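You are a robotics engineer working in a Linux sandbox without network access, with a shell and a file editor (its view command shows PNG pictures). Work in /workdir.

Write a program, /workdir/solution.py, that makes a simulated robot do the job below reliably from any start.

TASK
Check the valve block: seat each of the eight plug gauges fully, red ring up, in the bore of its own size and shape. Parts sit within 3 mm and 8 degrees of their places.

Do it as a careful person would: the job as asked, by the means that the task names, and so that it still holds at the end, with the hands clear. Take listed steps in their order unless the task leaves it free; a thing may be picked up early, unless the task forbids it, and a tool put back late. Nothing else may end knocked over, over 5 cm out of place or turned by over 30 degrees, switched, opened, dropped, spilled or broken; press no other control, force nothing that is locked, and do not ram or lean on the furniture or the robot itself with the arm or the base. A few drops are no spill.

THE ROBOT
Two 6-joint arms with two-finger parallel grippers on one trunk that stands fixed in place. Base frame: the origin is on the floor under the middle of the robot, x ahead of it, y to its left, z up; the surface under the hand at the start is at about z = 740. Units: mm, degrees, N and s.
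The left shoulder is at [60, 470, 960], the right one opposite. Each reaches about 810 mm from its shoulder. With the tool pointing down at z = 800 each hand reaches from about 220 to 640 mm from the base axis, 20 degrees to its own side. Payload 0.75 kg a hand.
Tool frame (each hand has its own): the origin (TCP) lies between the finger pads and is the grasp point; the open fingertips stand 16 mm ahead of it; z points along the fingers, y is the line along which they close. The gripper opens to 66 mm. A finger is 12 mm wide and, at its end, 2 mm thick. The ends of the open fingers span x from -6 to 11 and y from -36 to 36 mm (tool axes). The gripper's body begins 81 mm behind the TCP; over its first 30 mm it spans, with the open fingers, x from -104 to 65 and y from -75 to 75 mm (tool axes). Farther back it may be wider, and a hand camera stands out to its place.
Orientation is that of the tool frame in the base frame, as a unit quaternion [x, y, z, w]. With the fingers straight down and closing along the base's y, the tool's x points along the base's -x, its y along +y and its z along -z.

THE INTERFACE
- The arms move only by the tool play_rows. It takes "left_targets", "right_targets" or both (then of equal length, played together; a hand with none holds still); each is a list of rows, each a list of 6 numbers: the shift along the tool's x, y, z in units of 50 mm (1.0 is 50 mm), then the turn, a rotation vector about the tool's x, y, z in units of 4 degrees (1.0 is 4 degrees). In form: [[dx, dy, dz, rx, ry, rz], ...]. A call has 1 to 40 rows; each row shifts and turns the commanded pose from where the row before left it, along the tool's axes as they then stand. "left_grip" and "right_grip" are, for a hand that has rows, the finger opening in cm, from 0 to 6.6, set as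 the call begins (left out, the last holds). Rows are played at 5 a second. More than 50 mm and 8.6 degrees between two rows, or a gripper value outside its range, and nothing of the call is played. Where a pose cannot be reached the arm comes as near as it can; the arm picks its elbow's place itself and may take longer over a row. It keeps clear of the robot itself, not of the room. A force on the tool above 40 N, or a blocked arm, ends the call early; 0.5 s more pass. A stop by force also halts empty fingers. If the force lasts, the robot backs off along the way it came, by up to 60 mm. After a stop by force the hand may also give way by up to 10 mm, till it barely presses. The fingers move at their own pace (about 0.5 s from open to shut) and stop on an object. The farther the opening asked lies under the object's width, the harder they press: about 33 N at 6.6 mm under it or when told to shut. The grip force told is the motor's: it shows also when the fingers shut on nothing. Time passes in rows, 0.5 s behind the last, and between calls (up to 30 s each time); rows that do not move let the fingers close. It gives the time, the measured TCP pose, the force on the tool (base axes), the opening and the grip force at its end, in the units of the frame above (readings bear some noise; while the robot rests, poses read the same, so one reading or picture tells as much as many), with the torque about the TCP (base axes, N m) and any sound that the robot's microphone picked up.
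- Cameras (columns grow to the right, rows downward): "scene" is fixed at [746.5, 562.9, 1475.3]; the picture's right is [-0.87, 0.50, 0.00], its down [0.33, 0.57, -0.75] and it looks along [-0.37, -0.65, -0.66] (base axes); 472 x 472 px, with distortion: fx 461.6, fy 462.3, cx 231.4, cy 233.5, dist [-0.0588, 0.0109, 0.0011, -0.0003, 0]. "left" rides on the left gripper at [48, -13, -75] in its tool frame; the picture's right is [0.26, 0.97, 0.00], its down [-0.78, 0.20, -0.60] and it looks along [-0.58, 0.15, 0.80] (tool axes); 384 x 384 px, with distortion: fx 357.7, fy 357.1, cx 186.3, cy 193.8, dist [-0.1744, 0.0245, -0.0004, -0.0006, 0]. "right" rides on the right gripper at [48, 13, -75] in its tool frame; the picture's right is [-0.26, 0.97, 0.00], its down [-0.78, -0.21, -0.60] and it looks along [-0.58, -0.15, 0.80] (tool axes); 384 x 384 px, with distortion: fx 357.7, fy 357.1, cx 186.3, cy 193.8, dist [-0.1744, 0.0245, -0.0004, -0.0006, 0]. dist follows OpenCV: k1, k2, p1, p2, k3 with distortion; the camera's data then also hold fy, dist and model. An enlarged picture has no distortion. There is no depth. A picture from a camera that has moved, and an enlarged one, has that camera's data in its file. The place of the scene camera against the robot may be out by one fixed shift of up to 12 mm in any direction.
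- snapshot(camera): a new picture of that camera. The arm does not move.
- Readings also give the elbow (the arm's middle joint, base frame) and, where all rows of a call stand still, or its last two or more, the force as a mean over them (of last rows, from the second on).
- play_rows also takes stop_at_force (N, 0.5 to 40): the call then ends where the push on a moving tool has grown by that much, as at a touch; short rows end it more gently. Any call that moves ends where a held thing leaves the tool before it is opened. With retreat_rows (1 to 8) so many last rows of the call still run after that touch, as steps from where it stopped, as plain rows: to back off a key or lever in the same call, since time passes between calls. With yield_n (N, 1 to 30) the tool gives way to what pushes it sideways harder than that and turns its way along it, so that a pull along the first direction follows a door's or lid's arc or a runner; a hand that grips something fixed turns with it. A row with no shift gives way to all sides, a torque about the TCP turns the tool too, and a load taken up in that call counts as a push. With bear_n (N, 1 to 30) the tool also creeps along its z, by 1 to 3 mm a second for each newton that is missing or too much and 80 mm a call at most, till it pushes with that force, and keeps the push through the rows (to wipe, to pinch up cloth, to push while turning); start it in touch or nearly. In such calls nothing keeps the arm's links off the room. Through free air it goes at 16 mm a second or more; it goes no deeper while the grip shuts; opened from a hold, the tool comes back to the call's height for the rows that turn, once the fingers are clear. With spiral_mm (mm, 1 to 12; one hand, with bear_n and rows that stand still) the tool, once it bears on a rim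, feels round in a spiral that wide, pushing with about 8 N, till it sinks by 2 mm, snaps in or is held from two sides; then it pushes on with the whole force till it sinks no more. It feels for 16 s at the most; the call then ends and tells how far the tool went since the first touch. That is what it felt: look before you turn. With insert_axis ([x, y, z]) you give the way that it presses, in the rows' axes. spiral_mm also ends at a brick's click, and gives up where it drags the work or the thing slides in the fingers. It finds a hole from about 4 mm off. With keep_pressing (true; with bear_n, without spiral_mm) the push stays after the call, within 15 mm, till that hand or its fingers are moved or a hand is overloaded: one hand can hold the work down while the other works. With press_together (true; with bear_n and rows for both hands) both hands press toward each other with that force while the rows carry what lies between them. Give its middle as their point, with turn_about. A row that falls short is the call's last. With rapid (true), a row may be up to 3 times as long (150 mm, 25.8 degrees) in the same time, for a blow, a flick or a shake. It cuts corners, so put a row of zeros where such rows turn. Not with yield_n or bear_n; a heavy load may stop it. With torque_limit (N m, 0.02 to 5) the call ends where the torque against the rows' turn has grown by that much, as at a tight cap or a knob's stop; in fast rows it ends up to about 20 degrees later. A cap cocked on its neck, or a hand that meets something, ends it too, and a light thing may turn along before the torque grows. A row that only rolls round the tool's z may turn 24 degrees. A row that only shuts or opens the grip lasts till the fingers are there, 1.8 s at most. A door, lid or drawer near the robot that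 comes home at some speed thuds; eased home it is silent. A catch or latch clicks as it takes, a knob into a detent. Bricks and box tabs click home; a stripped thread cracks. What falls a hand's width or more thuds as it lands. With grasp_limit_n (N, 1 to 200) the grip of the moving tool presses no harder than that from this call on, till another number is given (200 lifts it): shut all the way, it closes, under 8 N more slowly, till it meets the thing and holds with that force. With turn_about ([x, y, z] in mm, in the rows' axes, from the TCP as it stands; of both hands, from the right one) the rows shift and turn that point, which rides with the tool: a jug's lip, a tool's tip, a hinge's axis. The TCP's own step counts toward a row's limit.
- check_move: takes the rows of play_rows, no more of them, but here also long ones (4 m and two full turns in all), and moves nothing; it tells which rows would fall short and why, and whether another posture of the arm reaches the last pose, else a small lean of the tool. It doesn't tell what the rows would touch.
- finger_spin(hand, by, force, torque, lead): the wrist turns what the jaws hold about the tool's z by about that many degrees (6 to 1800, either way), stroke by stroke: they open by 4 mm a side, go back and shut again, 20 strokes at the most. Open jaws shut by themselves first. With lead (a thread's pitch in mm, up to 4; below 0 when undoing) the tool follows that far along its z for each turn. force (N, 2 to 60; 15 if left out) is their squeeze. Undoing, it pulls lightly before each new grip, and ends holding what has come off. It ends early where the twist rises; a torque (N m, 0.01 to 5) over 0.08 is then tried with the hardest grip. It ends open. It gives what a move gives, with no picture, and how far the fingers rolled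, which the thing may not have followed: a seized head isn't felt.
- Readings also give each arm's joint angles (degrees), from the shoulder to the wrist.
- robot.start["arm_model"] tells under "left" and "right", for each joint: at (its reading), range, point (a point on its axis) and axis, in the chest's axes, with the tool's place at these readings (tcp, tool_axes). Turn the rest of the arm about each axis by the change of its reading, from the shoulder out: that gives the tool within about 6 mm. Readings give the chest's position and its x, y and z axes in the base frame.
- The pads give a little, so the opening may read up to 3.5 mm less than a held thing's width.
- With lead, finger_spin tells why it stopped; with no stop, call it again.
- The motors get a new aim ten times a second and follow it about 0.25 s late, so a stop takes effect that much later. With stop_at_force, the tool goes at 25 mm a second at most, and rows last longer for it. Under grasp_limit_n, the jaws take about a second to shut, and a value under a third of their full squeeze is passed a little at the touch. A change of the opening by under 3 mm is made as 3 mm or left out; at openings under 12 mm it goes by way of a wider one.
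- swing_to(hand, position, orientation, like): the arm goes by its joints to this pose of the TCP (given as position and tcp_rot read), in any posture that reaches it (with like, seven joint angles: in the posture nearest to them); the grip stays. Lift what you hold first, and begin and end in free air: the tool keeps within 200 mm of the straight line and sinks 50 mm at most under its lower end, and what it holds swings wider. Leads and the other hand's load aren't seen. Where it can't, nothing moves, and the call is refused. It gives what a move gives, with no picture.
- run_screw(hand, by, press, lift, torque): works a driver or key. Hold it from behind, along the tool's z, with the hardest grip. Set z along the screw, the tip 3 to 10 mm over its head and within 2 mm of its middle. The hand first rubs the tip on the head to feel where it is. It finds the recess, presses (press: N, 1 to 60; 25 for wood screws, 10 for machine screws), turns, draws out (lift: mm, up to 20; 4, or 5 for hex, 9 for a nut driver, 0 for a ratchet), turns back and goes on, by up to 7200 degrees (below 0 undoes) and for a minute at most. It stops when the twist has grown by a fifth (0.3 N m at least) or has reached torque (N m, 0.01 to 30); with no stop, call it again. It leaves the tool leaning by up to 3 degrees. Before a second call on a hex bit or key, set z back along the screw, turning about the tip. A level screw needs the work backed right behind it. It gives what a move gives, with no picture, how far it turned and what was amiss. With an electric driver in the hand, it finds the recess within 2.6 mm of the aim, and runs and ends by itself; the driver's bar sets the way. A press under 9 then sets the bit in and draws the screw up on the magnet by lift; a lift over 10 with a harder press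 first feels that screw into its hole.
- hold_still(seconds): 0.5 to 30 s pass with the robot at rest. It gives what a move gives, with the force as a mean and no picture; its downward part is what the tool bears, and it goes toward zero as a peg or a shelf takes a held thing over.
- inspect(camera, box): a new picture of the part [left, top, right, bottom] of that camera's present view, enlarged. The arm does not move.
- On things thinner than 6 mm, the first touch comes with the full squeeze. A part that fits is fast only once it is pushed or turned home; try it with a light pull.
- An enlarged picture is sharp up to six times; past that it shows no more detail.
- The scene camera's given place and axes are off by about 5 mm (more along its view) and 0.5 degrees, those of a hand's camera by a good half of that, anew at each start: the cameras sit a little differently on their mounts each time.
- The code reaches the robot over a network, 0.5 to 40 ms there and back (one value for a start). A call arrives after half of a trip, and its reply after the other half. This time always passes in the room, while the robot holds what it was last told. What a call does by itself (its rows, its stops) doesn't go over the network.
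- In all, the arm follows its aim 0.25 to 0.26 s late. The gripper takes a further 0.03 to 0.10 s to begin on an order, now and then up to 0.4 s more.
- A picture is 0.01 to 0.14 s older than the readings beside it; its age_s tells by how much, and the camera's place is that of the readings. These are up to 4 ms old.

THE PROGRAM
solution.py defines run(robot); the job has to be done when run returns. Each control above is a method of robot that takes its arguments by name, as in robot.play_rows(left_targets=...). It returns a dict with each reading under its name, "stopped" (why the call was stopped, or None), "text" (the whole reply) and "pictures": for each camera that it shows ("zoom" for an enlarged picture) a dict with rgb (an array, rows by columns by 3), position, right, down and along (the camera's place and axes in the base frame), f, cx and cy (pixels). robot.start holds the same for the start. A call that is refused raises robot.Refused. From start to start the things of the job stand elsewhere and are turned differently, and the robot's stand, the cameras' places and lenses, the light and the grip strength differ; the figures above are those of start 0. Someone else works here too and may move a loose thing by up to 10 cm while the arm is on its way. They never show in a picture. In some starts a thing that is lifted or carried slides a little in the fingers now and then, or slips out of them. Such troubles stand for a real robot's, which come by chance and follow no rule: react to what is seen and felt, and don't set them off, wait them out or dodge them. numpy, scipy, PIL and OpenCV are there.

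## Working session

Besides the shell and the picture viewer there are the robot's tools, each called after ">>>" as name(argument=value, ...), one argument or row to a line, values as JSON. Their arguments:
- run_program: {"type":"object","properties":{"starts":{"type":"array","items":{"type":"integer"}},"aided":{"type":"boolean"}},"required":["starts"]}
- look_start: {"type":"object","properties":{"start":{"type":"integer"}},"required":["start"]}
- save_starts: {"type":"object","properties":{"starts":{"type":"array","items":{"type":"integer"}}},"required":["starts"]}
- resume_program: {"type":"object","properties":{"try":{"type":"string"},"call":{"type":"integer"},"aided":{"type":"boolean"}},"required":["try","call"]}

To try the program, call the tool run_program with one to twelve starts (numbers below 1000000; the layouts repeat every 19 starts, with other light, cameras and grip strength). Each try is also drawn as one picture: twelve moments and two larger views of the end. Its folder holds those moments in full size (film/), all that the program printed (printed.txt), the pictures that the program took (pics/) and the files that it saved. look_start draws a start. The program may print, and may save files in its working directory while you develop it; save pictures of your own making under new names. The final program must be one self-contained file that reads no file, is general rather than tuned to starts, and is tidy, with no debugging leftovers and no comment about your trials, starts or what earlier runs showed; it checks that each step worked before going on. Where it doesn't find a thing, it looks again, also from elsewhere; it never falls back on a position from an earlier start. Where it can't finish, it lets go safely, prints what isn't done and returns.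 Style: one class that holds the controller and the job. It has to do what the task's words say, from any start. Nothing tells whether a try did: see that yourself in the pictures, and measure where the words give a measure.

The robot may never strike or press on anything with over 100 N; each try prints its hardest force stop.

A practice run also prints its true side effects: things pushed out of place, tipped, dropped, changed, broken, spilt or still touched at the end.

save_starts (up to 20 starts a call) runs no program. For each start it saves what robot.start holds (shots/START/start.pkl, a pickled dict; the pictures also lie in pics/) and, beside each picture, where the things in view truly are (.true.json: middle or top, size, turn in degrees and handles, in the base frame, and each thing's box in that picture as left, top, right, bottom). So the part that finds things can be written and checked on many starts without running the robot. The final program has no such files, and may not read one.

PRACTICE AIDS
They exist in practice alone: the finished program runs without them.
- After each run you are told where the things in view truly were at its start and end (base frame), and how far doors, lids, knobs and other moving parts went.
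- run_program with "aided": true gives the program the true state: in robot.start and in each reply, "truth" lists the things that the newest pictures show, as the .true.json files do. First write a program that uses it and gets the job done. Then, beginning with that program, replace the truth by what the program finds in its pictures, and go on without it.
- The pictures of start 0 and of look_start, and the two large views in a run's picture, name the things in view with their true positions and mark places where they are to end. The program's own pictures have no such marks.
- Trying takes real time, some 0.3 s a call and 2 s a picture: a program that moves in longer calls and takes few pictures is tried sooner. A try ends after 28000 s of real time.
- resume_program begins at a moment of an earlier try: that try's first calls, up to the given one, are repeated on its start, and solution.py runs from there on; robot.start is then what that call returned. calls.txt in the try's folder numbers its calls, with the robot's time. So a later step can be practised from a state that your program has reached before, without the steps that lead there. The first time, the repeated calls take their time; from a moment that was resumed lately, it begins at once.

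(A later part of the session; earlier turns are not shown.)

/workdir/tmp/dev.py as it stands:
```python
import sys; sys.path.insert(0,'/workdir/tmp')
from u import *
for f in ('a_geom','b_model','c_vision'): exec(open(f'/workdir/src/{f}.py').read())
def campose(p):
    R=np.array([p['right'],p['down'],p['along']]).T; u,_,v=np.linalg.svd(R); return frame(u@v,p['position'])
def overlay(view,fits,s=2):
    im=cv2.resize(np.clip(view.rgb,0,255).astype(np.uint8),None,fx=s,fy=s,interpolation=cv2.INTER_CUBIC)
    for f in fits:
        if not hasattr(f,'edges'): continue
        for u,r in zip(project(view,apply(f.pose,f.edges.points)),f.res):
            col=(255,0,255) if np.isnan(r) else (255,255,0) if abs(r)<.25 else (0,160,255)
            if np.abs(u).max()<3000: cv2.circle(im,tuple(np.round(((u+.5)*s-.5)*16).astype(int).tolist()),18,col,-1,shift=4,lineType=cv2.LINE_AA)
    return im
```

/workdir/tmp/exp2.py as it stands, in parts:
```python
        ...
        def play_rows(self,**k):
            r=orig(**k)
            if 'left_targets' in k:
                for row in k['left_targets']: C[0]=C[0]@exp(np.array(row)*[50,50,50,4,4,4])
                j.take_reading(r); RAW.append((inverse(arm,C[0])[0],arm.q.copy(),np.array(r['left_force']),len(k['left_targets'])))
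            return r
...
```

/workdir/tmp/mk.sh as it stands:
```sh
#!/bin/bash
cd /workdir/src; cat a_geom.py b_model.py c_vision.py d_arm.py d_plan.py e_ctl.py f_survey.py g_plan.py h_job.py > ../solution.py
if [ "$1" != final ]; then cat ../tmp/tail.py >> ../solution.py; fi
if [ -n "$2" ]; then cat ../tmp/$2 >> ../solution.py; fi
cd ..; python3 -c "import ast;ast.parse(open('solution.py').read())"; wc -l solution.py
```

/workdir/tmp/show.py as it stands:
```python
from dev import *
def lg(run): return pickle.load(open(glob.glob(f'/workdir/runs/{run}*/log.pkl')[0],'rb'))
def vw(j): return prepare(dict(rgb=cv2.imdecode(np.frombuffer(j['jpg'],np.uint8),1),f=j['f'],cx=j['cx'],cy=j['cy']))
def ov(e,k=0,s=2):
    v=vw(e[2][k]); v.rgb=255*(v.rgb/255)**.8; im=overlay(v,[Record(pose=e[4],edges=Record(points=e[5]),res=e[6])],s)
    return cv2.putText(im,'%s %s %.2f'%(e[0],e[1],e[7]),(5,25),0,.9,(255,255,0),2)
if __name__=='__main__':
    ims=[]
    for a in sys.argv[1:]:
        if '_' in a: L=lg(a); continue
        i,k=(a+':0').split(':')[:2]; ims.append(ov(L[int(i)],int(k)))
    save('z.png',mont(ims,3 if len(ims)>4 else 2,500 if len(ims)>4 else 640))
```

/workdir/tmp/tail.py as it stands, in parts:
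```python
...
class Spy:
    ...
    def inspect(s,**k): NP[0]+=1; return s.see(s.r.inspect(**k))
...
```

>>> run_program(
  starts=[72,73,11,59,74,57],
  aided=true,
)

```text
start 72: the program ran to its end; ended at 849 s after 886 calls; force stops 0; side effects: none; picture: runs/052_start72/film.png
truly, at the start (base frame, mm): square plug gauge middle [545.0, 161.0, 781.0], turned -93.0 degrees; small round plug gauge middle [625.0, 190.0, 781.0], turned 82.0 degrees; triangle plug gauge middle [325.0, 2.0, 781.0], turned -72.0 degrees; large round plug gauge middle [350.0, 141.0, 781.0], turned -178.0 degrees; medium round plug gauge middle [347.0, 58.0, 781.0], turned -31.0 degrees; flat plug gauge middle [291.0, -67.0, 781.0], turned -121.0 degrees; hexagon plug gauge middle [640.0, 120.0, 781.0], turned 100.0 degrees; half round plug gauge middle [500.0, -122.0, 781.0], turned -66.0 degrees; gauge holder middle [458.0, 243.0, 748.0], turned -90.0 degrees; brown mailer right inner wall middle [390.0, 470.0, 741.0], turned to 0.0 degrees (shut 90.0, open 0.0); gauge block case middle [553.0, 428.0, 752.0], turned -4.0 degrees; brown mailer right wall top middle [390.0, 497.0, 741.0], turned to 0.0 degrees (shut 90.0, open 0.0); brown mailer right outer wall middle [390.0, 525.0, 741.0], turned to -0.0 degrees (shut 90.0, open 0.0); brown mailer right back ear middle [466.0, 530.0, 741.0], turned to 0.0 degrees (shut 90.0, open 0.0); valve block middle [448.0, 88.0, 753.0], turned -90.0 degrees; gauge holder middle [458.0, -67.0, 748.0], turned -90.0 degrees
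truly, at the end (base frame, mm): square plug gauge middle [545.0, 161.0, 781.0], turned -93.0 degrees; small round plug gauge middle [625.0, 190.0, 781.0], turned 82.0 degrees; triangle plug gauge middle [325.0, 2.0, 781.0], turned -72.0 degrees; large round plug gauge middle [350.0, 141.0, 781.0], turned -178.0 degrees; medium round plug gauge middle [347.0, 58.0, 781.0], turned -31.0 degrees; flat plug gauge middle [291.0, -67.0, 781.0], turned -121.0 degrees; hexagon plug gauge middle [640.0, 120.0, 781.0], turned 100.0 degrees; half round plug gauge middle [497.0, -119.0, 781.0], turned 151.0 degrees; brown mailer middle [390.0, 638.0, 741.0], turned -90.0 degrees; brown mailer back wall middle [467.0, 638.0, 741.0], turned to -0.0 degrees (shut 90.0, open 0.0); brown mailer right outer wall middle [390.0, 525.0, 741.0], turned to -0.0 degrees (shut 90.0, open 0.0); brown mailer lid middle [542.0, 638.0, 741.0], turned to -0.0 degrees (shut 90.0, open 0.0); brown mailer right back ear middle [466.0, 530.0, 741.0], turned to 0.0 degrees (shut 90.0, open 0.0); brown mailer right wall top middle [390.0, 497.0, 741.0], turned to 0.0 degrees (shut 90.0, open 0.0); brown mailer right inner wall middle [390.0, 470.0, 741.0], turned to 0.0 degrees (shut 90.0, open 0.0); brown mailer right lid wing middle [544.0, 543.0, 741.0], turned to 0.0 degrees (shut 90.0, open 0.0)
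truly, parts that move: brown mailer right inner wall turns from 90 (shut) to 0 (open) degrees: 0 at the start, 0 to 0 on the way, 0 at the end; brown mailer right wall top turns from 90 (shut) to 0 (open) degrees: 0 at the start, 0 to 0 on the way, 0 at the end; brown mailer right outer wall turns from 90 (shut) to 0 (open) degrees: -0 at the start, -0 to -0 on the way, -0 at the end; brown mailer right back ear turns from 90 (shut) to 0 (open) degrees: 0 at the start, 0 to 0 on the way, 0 at the end; brown mailer back wall turns from 90 (shut) to 0 (open) degrees: -0 at the start, -0 to -0 on the way, -0 at the end; brown mailer lid turns from 90 (shut) to 0 (open) degrees: -0 at the start, -0 to -0 on the way, -0 at the end; brown mailer right lid wing turns from 90 (shut) to 0 (open) degrees: 0 at the start, 0 to 0 on the way, 0 at the end
Not seated: triangle, half round, medium round, square, large round, flat, small round, hexagon
END t=849 c=886 pictures 301 cpu 32

start 73: the program ran to its end; ended at 945 s after 910 calls; force stops 0; side effects: none; picture: runs/052_start73/film.png
truly, at the start (base frame, mm): square plug gauge middle [286.0, 273.0, 781.0], turned -125.0 degrees; small round plug gauge middle [533.0, 346.0, 781.0], turned -65.0 degrees; triangle plug gauge middle [598.0, 91.0, 781.0], turned -58.0 degrees; large round plug gauge middle [530.0, 148.0, 781.0], turned 25.0 degrees; medium round plug gauge middle [367.0, -124.0, 781.0], turned 117.0 degrees; flat plug gauge middle [330.0, 53.0, 781.0], turned -134.0 degrees; hexagon plug gauge middle [644.0, 179.0, 781.0], turned -79.0 degrees; half round plug gauge middle [626.0, 31.0, 781.0], turned 62.0 degrees; gauge holder middle [458.0, -67.0, 748.0], turned -90.0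 degrees; gauge holder middle [458.0, 243.0, 748.0], turned -90.0 degrees; valve block middle [448.0, 88.0, 753.0], turned -90.0 degrees; brown mailer right inner wall middle [390.0, 470.0, 741.0], turned to 0.0 degrees (shut 90.0, open 0.0); gauge block case middle [553.0, 428.0, 752.0], turned -4.0 degrees; brown mailer right wall top middle [390.0, 497.0, 741.0], turned to 0.0 degrees (shut 90.0, open 0.0); brown mailer right outer wall middle [390.0, 525.0, 741.0], turned to -0.0 degrees (shut 90.0, open 0.0); brown mailer right back ear middle [465.0, 531.0, 741.0], turned to 0.0 degrees (shut 90.0, open 0.0)
truly, at the end (base frame, mm): square plug gauge middle [286.0, 273.0, 781.0], turned -125.0 degrees; small round plug gauge middle [533.0, 346.0, 781.0], turned -65.0 degrees; triangle plug gauge middle [598.0, 91.0, 781.0], turned -58.0 degrees; large round plug gauge middle [530.0, 148.0, 781.0], turned 25.0 degrees; medium round plug gauge middle [367.0, -124.0, 781.0], turned 117.0 degrees; flat plug gauge middle [330.0, 53.0, 781.0], turned -134.0 degrees; hexagon plug gauge middle [644.0, 179.0, 781.0], turned -79.0 degrees; half round plug gauge middle [363.0, 172.0, 781.0], turned -1.0 degrees; brown mailer middle [390.0, 638.0, 741.0], turned -90.0 degrees; brown mailer right front ear middle [314.0, 531.0, 741.0], turned to -0.0 degrees (shut 90.0, open 0.0); brown mailer right outer wall middle [390.0, 525.0, 741.0], turned to -0.0 degrees (shut 90.0, open 0.0); brown mailer back wall middle [467.0, 638.0, 741.0], turned to -0.0 degrees (shut 90.0, open 0.0); brown mailer right wall top middle [390.0, 497.0, 741.0], turned to 0.0 degrees (shut 90.0, open 0.0)
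truly, parts that move: brown mailer right inner wall turns from 90 (shut) to 0 (open) degrees: 0 at the start, 0 to 0 on the way, 0 at the end; brown mailer right wall top turns from 90 (shut) to 0 (open) degrees: 0 at the start, 0 to 0 on the way, 0 at the end; brown mailer right outer wall turns from 90 (shut) to 0 (open) degrees: -0 at the start, -0 to -0 on the way, -0 at the end; brown mailer right back ear turns from 90 (shut) to 0 (open) degrees: 0 at the start, 0 to 0 on the way, 0 at the end; brown mailer right front ear turns from 90 (shut) to 0 (open) degrees: -0 at the start, -0 to -0 on the way, -0 at the end; brown mailer back wall turns from 90 (shut) to 0 (open) degrees: -0 at the start, -0 to -0 on the way, -0 at the end; brown mailer lid turns from 90 (shut) to 0 (open) degrees: -0 at the start, -0 to -0 on the way, -0 at the end; brown mailer right lid wing turns from 90 (shut) to 0 (open) degrees: 0 at the start, 0 to 0 on the way, 0 at the end
Not seated: triangle, half round, medium round, square, large round, flat, small round, hexagon
END t=945 c=910 pictures 298 cpu 32

start 11: the program ran to its end; ended at 912 s after 887 calls; force stops 0; side effects: none; picture: runs/052_start11/film.png
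truly, at the start (base frame, mm): square plug gauge middle [353.0, -228.0, 781.0], turned -133.0 degrees; small round plug gauge middle [293.0, -108.0, 781.0], turned 131.0 degrees; triangle plug gauge middle [315.0, 62.0, 781.0], turned -66.0 degrees; large round plug gauge middle [433.0, 114.0, 781.0], turned 108.0 degrees; medium round plug gauge middle [295.0, -311.0, 781.0], turned 18.0 degrees; flat plug gauge middle [570.0, -189.0, 781.0], turned 34.0 degrees; hexagon plug gauge middle [678.0, -284.0, 781.0], turned 152.0 degrees; half round plug gauge middle [356.0, -173.0, 781.0], turned -177.0 degrees; gauge holder middle [458.0, -7.0, 748.0], turned -90.0 degrees; gauge holder middle [458.0, -317.0, 748.0], turned -90.0 degrees; valve block middle [448.0, -162.0, 753.0], turned -90.0 degrees; brown mailer right inner wall middle [390.0, 220.0, 741.0], turned to 0.0 degrees (shut 90.0, open 0.0); brown mailer right wall top middle [390.0, 247.0, 741.0], turned to 0.0 degrees (shut 90.0, open 0.0); brown mailer right front ear middle [314.0, 280.0, 741.0], turned to -0.0 degrees (shut 90.0, open 0.0); brown mailer right outer wall middle [390.0, 275.0, 741.0], turned to -0.0 degrees (shut 90.0, open 0.0); gauge block case middle [553.0, 178.0, 752.0], turned -4.0 degrees
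truly, at the end (base frame, mm): square plug gauge middle [353.0, -228.0, 781.0], turned -133.0 degrees; small round plug gauge middle [293.0, -108.0, 781.0], turned 131.0 degrees; triangle plug gauge middle [315.0, 62.0, 781.0], turned -66.0 degrees; large round plug gauge middle [433.0, 114.0, 781.0], turned 108.0 degrees; medium round plug gauge middle [295.0, -311.0, 781.0], turned 18.0 degrees; flat plug gauge middle [570.0, -189.0, 781.0], turned 34.0 degrees; hexagon plug gauge middle [678.0, -284.0, 781.0], turned 152.0 degrees; half round plug gauge middle [628.0, -256.0, 781.0], turned -15.0 degrees; brown mailer left front ear middle [314.0, 496.0, 741.0], turned to -0.0 degrees (shut 90.0, open 0.0); brown mailer left inner wall middle [390.0, 556.0, 741.0], turned to 0.0 degrees (shut 90.0, open 0.0); brown mailer left wall top middle [390.0, 529.0, 741.0], turned to 0.0 degrees (shut 90.0, open 0.0); brown mailer left outer wall middle [390.0, 501.0, 741.0], turned to -0.0 degrees (shut 90.0, open 0.0); brown mailer front wall middle [313.0, 388.0, 741.0], turned to 0.0 degrees (shut 90.0, open 0.0); brown mailer left back ear middle [466.0, 496.0, 741.0], turned to 0.0 degrees (shut 90.0, open 0.0); brown mailer middle [390.0, 388.0, 741.0], turned -90.0 degrees; label feeder middle [564.0, 628.0, 777.0], turned -90.0 degrees
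truly, parts that move: brown mailer right inner wall turns from 90 (shut) to 0 (open) degrees: 0 at the start, 0 to 0 on the way, 0 at the end; brown mailer right wall top turns from 90 (shut) to 0 (open) degrees: 0 at the start, 0 to 0 on the way, 0 at the end; brown mailer right front ear turns from 90 (shut) to 0 (open) degrees: -0 at the start, -0 to -0 on the way, -0 at the end; brown mailer right outer wall turns from 90 (shut) to 0 (open) degrees: -0 at the start, -0 to -0 on the way, -0 at the end; brown mailer left front ear turns from 90 (shut) to 0 (open) degrees: -0 at the start, -0 to -0 on the way, -0 at the end; brown mailer left inner wall turns from 90 (shut) to 0 (open) degrees: 0 at the start, 0 to 0 on the way, 0 at the end; brown mailer left wall top turns from 90 (shut) to 0 (open) degrees: 0 at the start, 0 to 0 on the way, 0 at the end; brown mailer left outer wall turns from 90 (shut) to 0 (open) degrees: -0 at the start, -0 to -0 on the way, -0 at the end
Not seated: triangle, half round, medium round, square, large round, flat, small round, hexagon
END t=912 c=887 pictures 299 cpu 33

start 59: the program ran to its end; ended at 136 s after 143 calls; force stops 0; side effects: none; picture: runs/052_start59/film.png
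truly, at the start (base frame, mm): square plug gauge middle [359.0, 18.0, 781.0], turned 136.0 degrees; small round plug gauge middle [433.0, 222.0, 781.0], turned -54.0 degrees; triangle plug gauge middle [314.0, 104.0, 781.0], turned 8.0 degrees; large round plug gauge middle [347.0, -78.0, 781.0], turned 60.0 degrees; medium round plug gauge middle [599.0, -217.0, 781.0], turned -86.0 degrees; flat plug gauge middle [292.0, 11.0, 781.0], turned 73.0 degrees; hexagon plug gauge middle [598.0, -57.0, 781.0], turned 22.0 degrees; half round plug gauge middle [558.0, 13.0, 781.0], turned -43.0 degrees; gauge holder middle [458.0, 143.0, 748.0], turned -90.0 degrees; valve block middle [448.0, -12.0, 753.0], turned -90.0 degrees; gauge holder middle [458.0, -167.0, 748.0], turned -90.0 degrees; brown mailer right inner wall middle [390.0, 370.0, 741.0], turned to 0.0 degrees (shut 90.0, open 0.0); brown mailer right wall top middle [390.0, 397.0, 741.0], turned to 0.0 degrees (shut 90.0, open 0.0); gauge block case middle [553.0, 328.0, 752.0], turned -4.0 degrees; brown mailer right outer wall middle [390.0, 425.0, 741.0], turned to -0.0 degrees (shut 90.0, open 0.0); brown mailer right front ear middle [314.0, 430.0, 741.0], turned to -0.0 degrees (shut 90.0, open 0.0)
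truly, at the end (base frame, mm): square plug gauge middle [359.0, 18.0, 781.0], turned 136.0 degrees; small round plug gauge middle [433.0, 222.0, 781.0], turned -54.0 degrees; triangle plug gauge middle [314.0, 104.0, 781.0], turned 8.0 degrees; large round plug gauge middle [347.0, -78.0, 781.0], turned 60.0 degrees; medium round plug gauge middle [599.0, -217.0, 781.0], turned -86.0 degrees; flat plug gauge middle [292.0, 11.0, 781.0], turned 73.0 degrees; hexagon plug gauge middle [603.0, -59.0, 781.0], turned 22.0 degrees; half round plug gauge middle [605.0, -28.0, 752.0], turned -45.0 degrees; brown mailer front wall middle [313.0, 538.0, 741.0], turned to 0.0 degrees (shut 90.0, open 0.0); brown mailer left front ear middle [314.0, 646.0, 741.0], turned to -0.0 degrees (shut 90.0, open 0.0); brown mailer middle [390.0, 538.0, 741.0], turned -90.0 degrees; brown mailer left outer wall middle [390.0, 651.0, 741.0], turned to -0.0 degrees (shut 90.0, open 0.0); brown mailer right front ear middle [314.0, 430.0, 741.0], turned to -0.0 degrees (shut 90.0, open 0.0); brown mailer left wall top middle [390.0, 679.0, 741.0], turned to 0.0 degrees (shut 90.0, open 0.0); brown mailer left inner wall middle [390.0, 706.0, 741.0], turned to 0.0 degrees (shut 90.0, open 0.0); brown mailer back wall middle [467.0, 538.0, 741.0], turned to -0.0 degrees (shut 90.0, open 0.0)
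truly, parts that move: brown mailer right inner wall turns from 90 (shut) to 0 (open) degrees: 0 at the start, 0 to 0 on the way, 0 at the end; brown mailer right wall top turns from 90 (shut) to 0 (open) degrees: 0 at the start, 0 to 0 on the way, 0 at the end; brown mailer right outer wall turns from 90 (shut) to 0 (open) degrees: -0 at the start, -0 to -0 on the way, -0 at the end; brown mailer right front ear turns from 90 (shut) to 0 (open) degrees: -0 at the start, -0 to -0 on the way, -0 at the end; brown mailer front wall turns from 90 (shut) to 0 (open) degrees: 0 at the start, 0 to 0 on the way, 0 at the end; brown mailer left outer wall turns from 90 (shut) to 0 (open) degrees: -0 at the start, -0 to -0 on the way, -0 at the end; brown mailer back wall turns from 90 (shut) to 0 (open) degrees: -0 at the start, -0 to -0 on the way, -0 at the end; brown mailer left inner wall turns from 90 (shut) to 0 (open) degrees: 0 at the start, 0 to 0 on the way, 0 at the end
Looking again: a gauge isn't where it was
Not seated: triangle, half round, medium round, square, large round, flat, small round, hexagon
END t=134 c=143 pictures 73 cpu 12

start 74: the program ran to its end; ended at 900 s after 951 calls; force stops 0; side effects: none; picture: runs/052_start74/film.png
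truly, at the start (base frame, mm): square plug gauge middle [389.0, -207.0, 781.0], turned -71.0 degrees; small round plug gauge middle [694.0, -130.0, 781.0], turned -159.0 degrees; triangle plug gauge middle [666.0, -181.0, 781.0], turned 152.0 degrees; large round plug gauge middle [368.0, -81.0, 781.0], turned 76.0 degrees; medium round plug gauge middle [368.0, -133.0, 781.0], turned -89.0 degrees; flat plug gauge middle [610.0, -184.0, 781.0], turned 146.0 degrees; hexagon plug gauge middle [415.0, -44.0, 781.0], turned -14.0 degrees; half round plug gauge middle [611.0, -123.0, 781.0], turned -178.0 degrees; gauge holder middle [508.0, 43.0, 748.0], turned -90.0 degrees; valve block middle [498.0, -112.0, 753.0], turned -90.0 degrees; brown mailer right inner wall middle [440.0, 270.0, 741.0], turned to 0.0 degrees (shut 90.0, open 0.0); brown mailer right wall top middle [440.0, 297.0, 741.0], turned to 0.0 degrees (shut 90.0, open 0.0); brown mailer right front ear middle [364.0, 330.0, 741.0], turned to -0.0 degrees (shut 90.0, open 0.0); gauge holder middle [508.0, -267.0, 748.0], turned -90.0 degrees; brown mailer right outer wall middle [440.0, 325.0, 741.0], turned to -0.0 degrees (shut 90.0, open 0.0); gauge block case middle [603.0, 228.0, 752.0], turned -4.0 degrees
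truly, at the end (base frame, mm): square plug gauge middle [389.0, -207.0, 781.0], turned -71.0 degrees; small round plug gauge middle [694.0, -130.0, 781.0], turned -159.0 degrees; triangle plug gauge middle [666.0, -181.0, 781.0], turned 152.0 degrees; large round plug gauge middle [368.0, -81.0, 781.0], turned 76.0 degrees; medium round plug gauge middle [368.0, -133.0, 781.0], turned -89.0 degrees; flat plug gauge middle [610.0, -184.0, 781.0], turned 146.0 degrees; hexagon plug gauge middle [415.0, -44.0, 781.0], turned -14.0 degrees; half round plug gauge middle [614.0, -121.0, 781.0], turned -15.0 degrees; brown mailer left front ear middle [364.0, 546.0, 741.0], turned to -0.0 degrees (shut 90.0, open 0.0); brown mailer left wall top middle [440.0, 579.0, 741.0], turned to 0.0 degrees (shut 90.0, open 0.0); brown mailer left inner wall middle [440.0, 606.0, 741.0], turned to 0.0 degrees (shut 90.0, open 0.0); brown mailer left outer wall middle [440.0, 551.0, 741.0], turned to -0.0 degrees (shut 90.0, open 0.0); brown mailer front wall middle [363.0, 438.0, 741.0], turned to 0.0 degrees (shut 90.0, open 0.0); brown mailer middle [440.0, 438.0, 741.0], turned -90.0 degrees; brown mailer left back ear middle [516.0, 546.0, 741.0], turned to 0.0 degrees (shut 90.0, open 0.0); brown mailer right front ear middle [364.0, 330.0, 741.0], turned to -0.0 degrees (shut 90.0, open 0.0)
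truly, parts that move: brown mailer right inner wall turns from 90 (shut) to 0 (open) degrees: 0 at the start, 0 to 0 on the way, 0 at the end; brown mailer right wall top turns from 90 (shut) to 0 (open) degrees: 0 at the start, 0 to 0 on the way, 0 at the end; brown mailer right front ear turns from 90 (shut) to 0 (open) degrees: -0 at the start, -0 to -0 on the way, -0 at the end; brown mailer right outer wall turns from 90 (shut) to 0 (open) degrees: -0 at the start, -0 to -0 on the way, -0 at the end; brown mailer left front ear turns from 90 (shut) to 0 (open) degrees: -0 at the start, -0 to -0 on the way, -0 at the end; brown mailer left wall top turns from 90 (shut) to 0 (open) degrees: 0 at the start, 0 to 0 on the way, 0 at the end; brown mailer left outer wall turns from 90 (shut) to 0 (open) degrees: -0 at the start, -0 to -0 on the way, -0 at the end; brown mailer front wall turns from 90 (shut) to 0 (open) degrees: 0 at the start, 0 to 0 on the way, 0 at the end
Looking again: the block isn't where it was
Not seated: triangle, half round, medium round, square, large round, flat, small round, hexagon
END t=900 c=951 pictures 340 cpu 38

start 57: the program ran to its end; ended at 847 s after 893 calls; force stops 0; side effects: none; picture: runs/052_start57/film.png
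truly, at the start (base frame, mm): square plug gauge middle [481.0, 199.0, 781.0], turned 107.0 degrees; small round plug gauge middle [662.0, -86.0, 781.0], turned -6.0 degrees; triangle plug gauge middle [362.0, -108.0, 781.0], turned -114.0 degrees; large round plug gauge middle [350.0, 11.0, 781.0], turned 89.0 degrees; medium round plug gauge middle [346.0, -159.0, 781.0], turned 128.0 degrees; flat plug gauge middle [398.0, -161.0, 781.0], turned 172.0 degrees; hexagon plug gauge middle [396.0, -34.0, 781.0], turned -2.0 degrees; half round plug gauge middle [713.0, -187.0, 781.0], turned -45.0 degrees; gauge holder middle [508.0, -217.0, 748.0], turned -90.0 degrees; valve block middle [498.0, -62.0, 753.0], turned -90.0 degrees; gauge holder middle [508.0, 93.0, 748.0], turned -90.0 degrees; brown mailer right inner wall middle [440.0, 320.0, 741.0], turned to 0.0 degrees (shut 90.0, open 0.0); brown mailer right wall top middle [440.0, 347.0, 741.0], turned to 0.0 degrees (shut 90.0, open 0.0); brown mailer right front ear middle [364.0, 380.0, 741.0], turned to -0.0 degrees (shut 90.0, open 0.0); brown mailer right outer wall middle [440.0, 375.0, 741.0], turned to -0.0 degrees (shut 90.0, open 0.0); gauge block case middle [603.0, 278.0, 752.0], turned -4.0 degrees
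truly, at the end (base frame, mm): square plug gauge middle [481.0, 199.0, 781.0], turned 107.0 degrees; small round plug gauge middle [662.0, -86.0, 781.0], turned -6.0 degrees; triangle plug gauge middle [362.0, -108.0, 781.0], turned -114.0 degrees; large round plug gauge middle [350.0, 11.0, 781.0], turned 89.0 degrees; medium round plug gauge middle [346.0, -159.0, 781.0], turned 128.0 degrees; flat plug gauge middle [398.0, -161.0, 781.0], turned 172.0 degrees; hexagon plug gauge middle [396.0, -34.0, 781.0], turned -2.0 degrees; half round plug gauge middle [426.0, -90.0, 781.0], turned -136.0 degrees; brown mailer front wall middle [363.0, 488.0, 741.0], turned to 0.0 degrees (shut 90.0, open 0.0); brown mailer middle [440.0, 488.0, 741.0], turned -90.0 degrees; brown mailer right front ear middle [364.0, 380.0, 741.0], turned to -0.0 degrees (shut 90.0, open 0.0); brown mailer back wall middle [517.0, 488.0, 741.0], turned to -0.0 degrees (shut 90.0, open 0.0); brown mailer right outer wall middle [440.0, 375.0, 741.0], turned to -0.0 degrees (shut 90.0, open 0.0); brown mailer right wall top middle [440.0, 347.0, 741.0], turned to 0.0 degrees (shut 90.0, open 0.0); brown mailer right inner wall middle [440.0, 320.0, 741.0], turned to 0.0 degrees (shut 90.0, open 0.0); brown mailer right back ear middle [516.0, 380.0, 741.0], turned to 0.0 degrees (shut 90.0, open 0.0)
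truly, parts that move: brown mailer right inner wall turns from 90 (shut) to 0 (open) degrees: 0 at the start, 0 to 0 on the way, 0 at the end; brown mailer right wall top turns from 90 (shut) to 0 (open) degrees: 0 at the start, 0 to 0 on the way, 0 at the end; brown mailer right front ear turns from 90 (shut) to 0 (open) degrees: -0 at the start, -0 to -0 on the way, -0 at the end; brown mailer right outer wall turns from 90 (shut) to 0 (open) degrees: -0 at the start, -0 to -0 on the way, -0 at the end; brown mailer front wall turns from 90 (shut) to 0 (open) degrees: 0 at the start, 0 to 0 on the way, 0 at the end; brown mailer back wall turns from 90 (shut) to 0 (open) degrees: -0 at the start, -0 to -0 on the way, -0 at the end; brown mailer right back ear turns from 90 (shut) to 0 (open) degrees: 0 at the start, 0 to 0 on the way, 0 at the end; brown mailer left front ear turns from 90 (shut) to 0 (open) degrees: -0 at the start, -0 to -0 on the way, -0 at the end
Not seated: triangle, half round, medium round, square, large round, flat, small round, hexagon
END t=847 c=893 pictures 303 cpu 33
```

```bash
cd /workdir/runs; grep -h "^REL" 052*/trace.txt | python3 -c "
import sys
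R=[eval(l[4:]) for l in sys.stdin]
for v in (True,False):
    r=[x for x in R if x[0]==v]; print(v,len(r),'bad',[x for x in r if x[5]>1],'tilt before',[sum(x[4]==t for x in r) for t in range(4)])
"; grep -v "rate_kinds\|sits\|genexpr" 052_start59/trace.txt | cut -c1-160 | tail -42; grep -v "rate_kinds\|sits" 052_start74/trace.txt | cut -c1-140 | grep -B24 "^!!" | head -40;  grep -h -A9 "^  block" 052_start7[23]/trace.txt | cut -c1-110
```

```text
True 72 bad [[True, 37, 25, 0, 0, 90]] tilt before [57, 15, 0, 0]
False 35 bad [] tilt before [29, 6, 0, 0]
    #65 look_at_gauge half round n200 s0.83 c0.82 [ 0.1 -0.1 -0.  -0.1 -0.1  0.8]
PICK half round right lean 37 az -2 [502.4  23.1 740. ] t=78 c=79
    #66 look_at_gauge None n101 s0.88 c0.88 [ 2.3 -1.1 -1.3 -0.4  0.3  0. ]
    #70 look_at_gauge None n64 s0.87 c0.87 [ 0.6  0.1  0.4  0.5 -0.4  0. ]
    #71 look_at_gauge half round n128 s0.92 c0.93 [-0.7 -0.1  0.3 -0.1  0.4  0.4]
    #72 look_at_gauge None n101 s0.94 c0.94 [ 0.1 -0.2 -0.6 -0.1  0.3  0. ]
    #73 look_at_gauge half round n181 s0.93 c0.93 [-0.1  0.   0.3 -0.  -0.2 -0.1]
    play 94 5 push   gap 22.4
    #74 measure_grip half round n171 s0.88 c0.87 [ 0.2 -0.2 -0.2 -0.2 -0.1  0.1]
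STAND half round [503.3  22.6 740. ] t=104 c=96
    play 99 4 free tip [-0.3  0.1 24.1  0.1  0.3  0.1]  
    #75 measure_grip half round n171 s0.91 c0.92 [-0.   0.   0.  -0.  -0.1 -0. ]
    play 104 1 stroke tip [-1.4  0.4  3.7 -0.   0.2 -0.1]  
    play 105 3 push tip [ 1.4 -0.1  0.  -0.2 -0.3  0.2]  
    #76 measure_grip half round n170 s0.85 c0.86 [ 0.  0. -0. -0.  0. -0.]
    play 110 1 stroke tip [-0.9  0.5  1.4 -0.1  0.3  0.1]  
    #77 measure_grip half round n171 s0.91 c0.88 [-0.  0. -0.  0.  0. -0.]
    play 113 1 push tip [-0.3  0.5  0.1 -0.1  0.2  0. ]  
    #78 measure_grip half round n171 s0.90 c0.87 [-0.   0.   0.   0.  -0.   0.1]
REL [True, 37, 25, 0, 0, 90]
    #79 look_at_gauge None n99 s0.00 c0.00 [0. 0. 0. 0. 0. 0.]
!! look_at_gauge a gauge isn't where it was
SURVEY t=124 c=123
    #80 find_block block n830 s0.77 c0.00 [ 0.1  0.3 -0.4  0.1  0.2 -0. ]
    #81 add_gauge None n104 s0.60 c0.60 [-0.7 -0.  -0.3 -0.1  0.2 -0. ]
    #85 add_gauge None n101 s0.89 c0.89 [-1.4 -1.3  2.3  0.2  0.1 -0. ]
    #89 add_gauge None n104 s0.81 c0.81 [-0.2  7.5 -6.2 -0.6  0.2  0. ]
    #93 add_gauge None n104 s0.80 c0.80 [ 1.1  6.3 -6.1 -0.5  0.3 -0. ]
    #97 add_gauge None n104 s0.79 c0.79 [-0.   0.9  0.5 -0.   0.1 -0. ]
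    #101 add_gauge None n104 s0.76 c0.76 [-0.4 -2.6  1.5 -0.4  0.2 -0. ]
    #105 add_gauge None n104 s0.85 c0.85 [ 1.   2.9 -1.7  0.1  0.4 -0. ]
    #109 add_gauge None n78 s0.83 c0.83 [-2.6  4.8  1.3  3.3 -0.5 -0. ]
  block [437.3 -10.4 766. ] 0.3 spots 9 clutter []
  G hexagon [592.4 -57.7 781. ] tilt 0 margin 0.63 truth ok [ 0.1 -0.3  0. ] yaw 1 tilt 0
  G medium round [ 589.1 -215.6  781. ] tilt 0 margin 0.58 truth ok [ 0.8 -0.3  0. ] yaw 0 tilt 0
  G triangle [303.2 104.9 781. ] tilt 0 margin 0.61 truth ok [-0.1 -0.8  0. ] yaw -0 tilt 0
  G square [348.7  19.1 781. ] tilt 0 margin 0.52 truth ok [ 0.3 -0.6  0. ] yaw 0 tilt 0
  G flat [281.5  11.8 781. ] tilt 0 margin 0.66 truth ok [ 0.1 -0.9  0. ] yaw -0 tilt 0
  G large round [337.  -76.8 781. ] tilt 0 margin 0.75 truth ok [ 0.7 -0.4  0. ] yaw 0 tilt 0
  G small round [421.2 223.4 781. ] tilt 0 margin 0.85 truth ok [-1.2 -0.2  0. ] yaw 0 tilt 0
  G None [593.5 -28.3 754.3] tilt 89 margin 0.00 truth WRONG half round [-0.8 -2.   2.3] yaw -179 tilt 90
END t=134 c=143 pictures 73 cpu 12
    #13 add_gauge None n104 s0.90 c0.90 [ 1.6 -1.6  2.6 -0.3  0.  -0. ]
    #17 add_gauge None n104 s0.87 c0.87 [ 3.2 -4.3  2.9 -0.5 -0.   0. ]
    #21 add_gauge None n104 s0.83 c0.83 [ 3.1 -4.7  2.5 -0.3  0.1 -0. ]
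    #25 add_gauge None n104 s0.90 c0.90 [-0.  -2.1  1.5 -0.6 -0.  -0. ]
    #29 add_gauge None n101 s0.88 c0.88 [ 3.2 -6.   4.9 -0.3  0.   0. ]
  block [ 489.1 -129.   766. ] 0.2 spots 1 clutter []
  G triangle [ 657.7 -196.2  781. ] tilt 0 margin 0.95 truth ok [0.6 1.7 0. ] yaw 0 tilt 0
  G small round [ 685.9 -145.2  781. ] tilt 0 margin 1.04 truth ok [0.8 1.8 0. ] yaw 0 tilt 0
  G half round [ 602.4 -138.8  781. ] tilt 0 margin 0.83 truth ok [0.3 1.1 0. ] yaw 0 tilt 0
  G medium round [ 358.8 -150.8  781. ] tilt 0 margin 0.59 truth ok [-0.2 -0.9  0. ] yaw 0 tilt 0
  G square [ 380.2 -224.4  781. ] tilt 0 margin 0.63 truth ok [ 0.1 -0.4  0. ] yaw 1 tilt 0
  G large round [359.2 -99.4 781. ] tilt 0 margin 0.97 truth ok [ 0.1 -1.4  0. ] yaw -0 tilt 0
  G hexagon [406.4 -62.3 781. ] tilt 0 margin 0.69 truth ok [ 0.4 -1.3  0. ] yaw 1 tilt 0
  G flat [ 601.1 -199.9  781. ] tilt 0 margin 0.63 truth ok [-0.   1.1  0. ] yaw 0 tilt 0
    #32 find_fingers fingers n89 s0.92 c0.00 [ 0.1 -0.2 -1.1 -0.1  0.1  0. ]
    #33 look_at_block block n604 s0.09 c0.00 [ 0.5  0.6  0.1 -0.1 -0.3 -0.2]
    #34 <genexpr> block n618 s0.46 c0.00 [-1.2  1.3  1.7  0.4 -0.1  0.4]
    #35 <genexpr> block n599 s0.13 c0.00 [ 1.6 -1.5 -1.8  0.4 -1.3 -0.9]
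    #36 <genexpr> block n625 s0.11 c0.00 [ 0.4 -0.5 -1.5 -0.3  0.  -1.5]
    #37 <genexpr> block n609 s0.09 c0.00 [-3.5  2.7  2.7  1.6  0.8  0.1]
    #38 <genexpr> block n605 s0.08 c0.00 [-1.7  1.9  1.7  1.   0.9  1.3]
    #39 <genexpr> block n605 s0.07 c0.00 [ 1.4 -0.8 -0.4 -0.8 -0.5 -0.2]
    #40 <genexpr> block n610 s0.07 c0.00 [ 0.5 -0.9 -1.4 -0.3  0.4 -0.6]
    #41 <genexpr> block n608 s0.08 c0.00 [-0.4  1.1 -0.1  1.   0.4  0.6]
!! look_at_block the block isn't where it was
  block [440.7  79.5 766. ] -0.4 spots 9 clutter []
  G hexagon [632.3 110.9 781. ] tilt 0 margin 0.31 truth ok [-0.4 -0.6  0. ] yaw -0 tilt 0
  G small round [617.8 180.6 781. ] tilt 0 margin 0.90 truth ok [ 0.1 -1.   0. ] yaw 0 tilt 0
  G half round [ 492.6 -132.5  781. ] tilt 0 margin 0.66 truth ok [-0.1 -2.   0. ] yaw -0 tilt 0
  G square [537.  152.7 781. ] tilt 0 margin 0.49 truth ok [-0.6  0.1  0. ] yaw -0 tilt 0
  G medium round [339.   50.3 781. ] tilt 0 margin 0.49 truth ok [-0.7  0.7  0. ] yaw 0 tilt 0
  G large round [342.5 133.6 781. ] tilt 0 margin 0.71 truth ok [-0.1  1.   0. ] yaw -0 tilt 0
  G triangle [317.2  -5.7 781. ] tilt 0 margin 0.81 truth ok [-0.5  0.7  0. ] yaw -0 tilt 0
  G flat [282.7 -74.3 781. ] tilt 0 margin 0.48 truth ok [-1.   1.2  0. ] yaw -0 tilt 0
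    #32 find_fingers fingers n90 s0.88 c0.00 [-0.1 -0.  -0.1 -0.   0.  -0. ]
--
  block [447.2  72.3 766. ] -0.0 spots 14 clutter []
  G triangle [596.9  74.8 781. ] tilt 0 margin 0.45 truth ok [-0.3 -0.5  0. ] yaw -0 tilt 0
  G hexagon [643.3 163.  781. ] tilt 0 margin 0.45 truth ok [ 0.1 -0.3  0. ] yaw -0 tilt 0
  G medium round [ 366.2 -140.9  781. ] tilt 0 margin 0.51 truth ok [ 0.  -1.2  0. ] yaw 0 tilt 0
  G large round [528.9 132.4 781. ] tilt 0 margin 0.69 truth ok [-0.3  0.2  0. ] yaw 0 tilt 0
  G small round [532.2 331.  781. ] tilt 0 margin 0.95 truth ok [0.  0.7 0. ] yaw -0 tilt 0
  G flat [329.3  37.9 781. ] tilt 0 margin 0.47 truth ok [0.1 0.6 0. ] yaw -1 tilt 0
  G square [284.9 258.9 781. ] tilt 0 margin 0.44 truth ok [-0.2  1.7  0. ] yaw -0 tilt 0
  G half round [625.6  13.3 781. ] tilt 0 margin 0.54 truth ok [ 0.4 -2.   0. ] yaw -1 tilt 0
    #32 find_fingers fingers n89 s0.96 c0.00 [ 2.  -0.4 -3.6  0.   0.  -0.1]
```

```bash
cd /workdir/tmp; ./mk.sh dev; python3 tb.py 052_start74 052_start72 052_start73 052_start11 052_start59 045_start67 045_start71 045_start64; cp z.png z1.png; python3 show.py 052_start74 34 34:1 052_start59 78 79; sed -n 112,124p ../runs/052_start59/calls.txt | tr '\n' ';'
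```

```text
1673 solution.py
112 116.8 s swing_to;113 117.8 s hold_still;114 117.9 s inspect;115 117.9 s inspect;116 119.1 s play_rows;117 120.2 s play_rows;118 121.3 s play_rows;119 122.5 s play_rows;120 124.2 s play_rows;121 125.7 s hold_still;122 125.7 s inspect;123 125.7 s inspect;124 127.5 s play_rows;
```

View /workdir/tmp/z1.png

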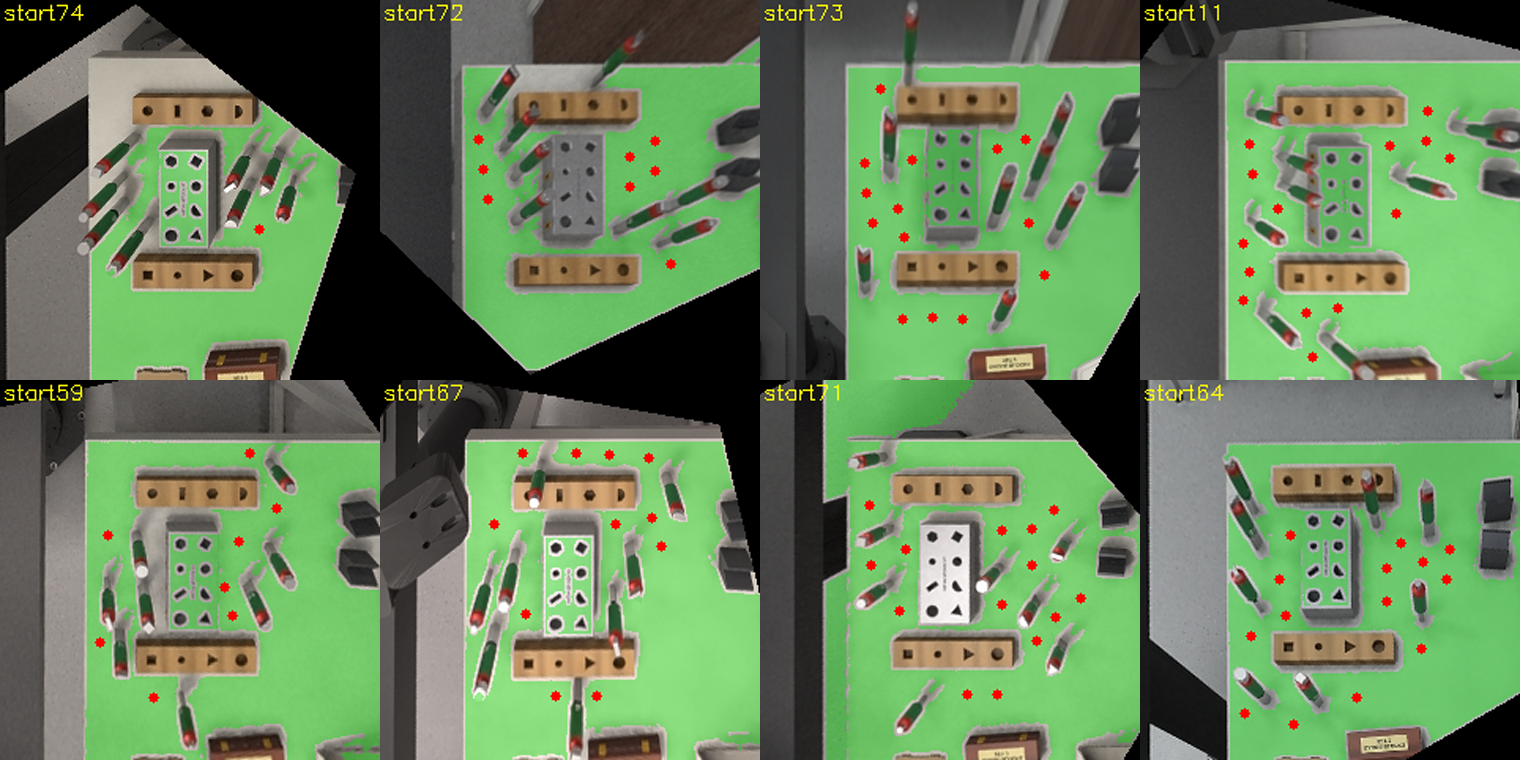

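View /workdir/tmp/z.png

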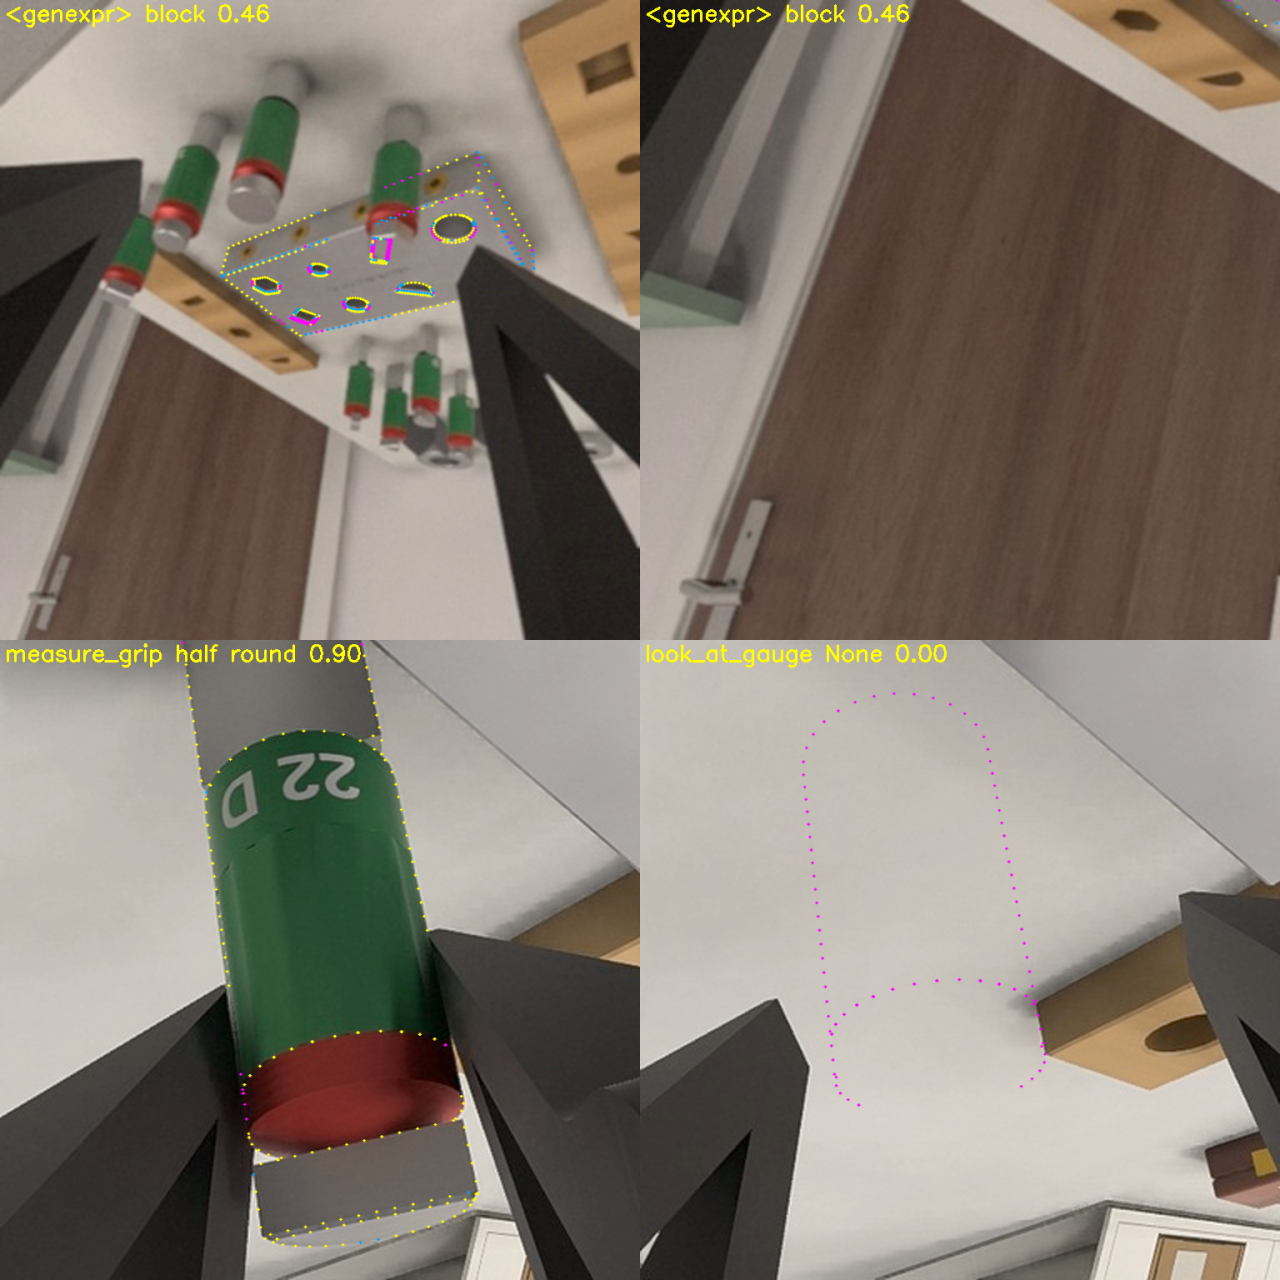

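```bash
cd /workdir; cat > solution.py <<'E'
import numpy as np
def run(robot):
    def tr(tag):
        r=robot.inspect(camera='right',box=[0,0,384,384])
        print(tag,[{k:v for k,v in t.items() if k in('centre','tilt')} for t in r.get('truth',[]) or [] if 'half' in t['name']])
    def pr(r): print(r['t'],r['right_position'],r['right_force'],r['right_finger_gap'],r['right_gripper_force'],r['stopped'],end=' ')
    pr(robot.start); tr('before')
    for g in (2.62,2.62,4.8):
        pr(robot.play_rows(right_targets=[[0]*6]*1,right_grip=g,grasp_limit_n=200)); tr(g)
E
grep -h "^REL" runs/052*/trace.txt | python3 -c "
import sys
R=[eval(l[4:]) for l in sys.stdin]
print([sum(a<=abs(x[3])<a+30 for x in R if x[3] is not None) for a in range(0,181,30)])"
```

```text
[23, 16, 21, 15, 16, 16, 0]
```

>>> resume_program(
  try="052_start59",
  call=118,
  aided=true,
)

```text
start 59: the program ran to its end; ended at 124 s after 7 calls; force stops 0; side effects: none; picture: runs/053_start59/film.png
truly, at the start (base frame, mm): square plug gauge middle [359.0, 18.0, 781.0], turned 136.0 degrees; small round plug gauge middle [433.0, 222.0, 781.0], turned -54.0 degrees; triangle plug gauge middle [314.0, 104.0, 781.0], turned 8.0 degrees; large round plug gauge middle [347.0, -78.0, 781.0], turned 60.0 degrees; medium round plug gauge middle [599.0, -217.0, 781.0], turned -86.0 degrees; flat plug gauge middle [292.0, 11.0, 781.0], turned 73.0 degrees; hexagon plug gauge middle [598.0, -57.0, 781.0], turned 22.0 degrees; half round plug gauge middle [558.0, 13.0, 781.0], turned -43.0 degrees; gauge holder middle [458.0, 143.0, 748.0], turned -90.0 degrees; valve block middle [448.0, -12.0, 753.0], turned -90.0 degrees; gauge holder middle [458.0, -167.0, 748.0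], turned -90.0 degrees; brown mailer right inner wall middle [390.0, 370.0, 741.0], turned to 0.0 degrees (shut 90.0, open 0.0); brown mailer right wall top middle [390.0, 397.0, 741.0], turned to 0.0 degrees (shut 90.0, open 0.0); gauge block case middle [553.0, 328.0, 752.0], turned -4.0 degrees; brown mailer right outer wall middle [390.0, 425.0, 741.0], turned to -0.0 degrees (shut 90.0, open 0.0); brown mailer right front ear middle [314.0, 430.0, 741.0], turned to -0.0 degrees (shut 90.0, open 0.0)
truly, at the end (base frame, mm): square plug gauge middle [359.0, 18.0, 781.0], turned 136.0 degrees; small round plug gauge middle [433.0, 222.0, 781.0], turned -54.0 degrees; triangle plug gauge middle [314.0, 104.0, 781.0], turned 8.0 degrees; large round plug gauge middle [347.0, -78.0, 781.0], turned 60.0 degrees; medium round plug gauge middle [599.0, -217.0, 781.0], turned -86.0 degrees; hexagon plug gauge middle [603.0, -59.0, 781.0], turned 22.0 degrees; half round plug gauge middle [602.0, -25.0, 752.0], turned -45.0 degrees; valve block middle [448.0, -12.0, 753.0], turned -90.0 degrees; gauge holder middle [458.0, 143.0, 748.0], turned -90.0 degrees; gauge holder middle [458.0, -167.0, 748.0], turned -90.0 degrees; vee block middle [758.0, -32.0, 757.0], turned -86.0 degrees; brown mailer front wall middle [313.0, 538.0, 741.0], turned to 0.0 degrees (shut 90.0, open 0.0); brown mailer left front ear middle [314.0, 646.0, 741.0], turned to -0.0 degrees (shut 90.0, open 0.0); brown mailer middle [390.0, 538.0, 741.0], turned -90.0 degrees; brown mailer left outer wall middle [390.0, 651.0, 741.0], turned to -0.0 degrees (shut 90.0, open 0.0); vee block middle [763.0, -122.0, 757.0], turned -97.0 degrees
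truly, parts that move: brown mailer right inner wall turns from 90 (shut) to 0 (open) degrees: 0 at the start, 0 to 0 on the way, 0 at the end; brown mailer right wall top turns from 90 (shut) to 0 (open) degrees: 0 at the start, 0 to 0 on the way, 0 at the end; brown mailer right outer wall turns from 90 (shut) to 0 (open) degrees: -0 at the start, -0 to -0 on the way, -0 at the end; brown mailer right front ear turns from 90 (shut) to 0 (open) degrees: -0 at the start, -0 to -0 on the way, -0 at the end; brown mailer front wall turns from 90 (shut) to 0 (open) degrees: 0 at the start, 0 to 0 on the way, 0 at the end; brown mailer left outer wall turns from 90 (shut) to 0 (open) degrees: -0 at the start, -0 to -0 on the way, -0 at the end; brown mailer back wall turns from 90 (shut) to 0 (open) degrees: -0 at the start, -0 to -0 on the way, -0 at the end; brown mailer left inner wall turns from 90 (shut) to 0 (open) degrees: 0 at the start, 0 to 0 on the way, 0 at the end
121.3 [523.3, 7.7, 814.0] [2.7, 1.5, 2.3] 23.2 2.4 None before [{'centre': [512.0, 22.0, 781.0], 'tilt': 1}]
122.6 [522.0, 6.6, 813.0] [-4.3, -4.8, 2.1] 26.2 0.1 None 2.62 [{'centre': [603.0, -25.0, 752.0], 'tilt': 90}]
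123.3 [522.0, 6.6, 812.9] [-3.7, -3.4, 2.8] 26.2 0.0 None 2.62 [{'centre': [603.0, -25.0, 752.0], 'tilt': 90}]
124.3 [520.8, 6.3, 810.4] [-5.6, -4.2, 1.4] 48.3 0.1 None 4.8 [{'centre': [602.0, -25.0, 752.0], 'tilt': 90}]
```

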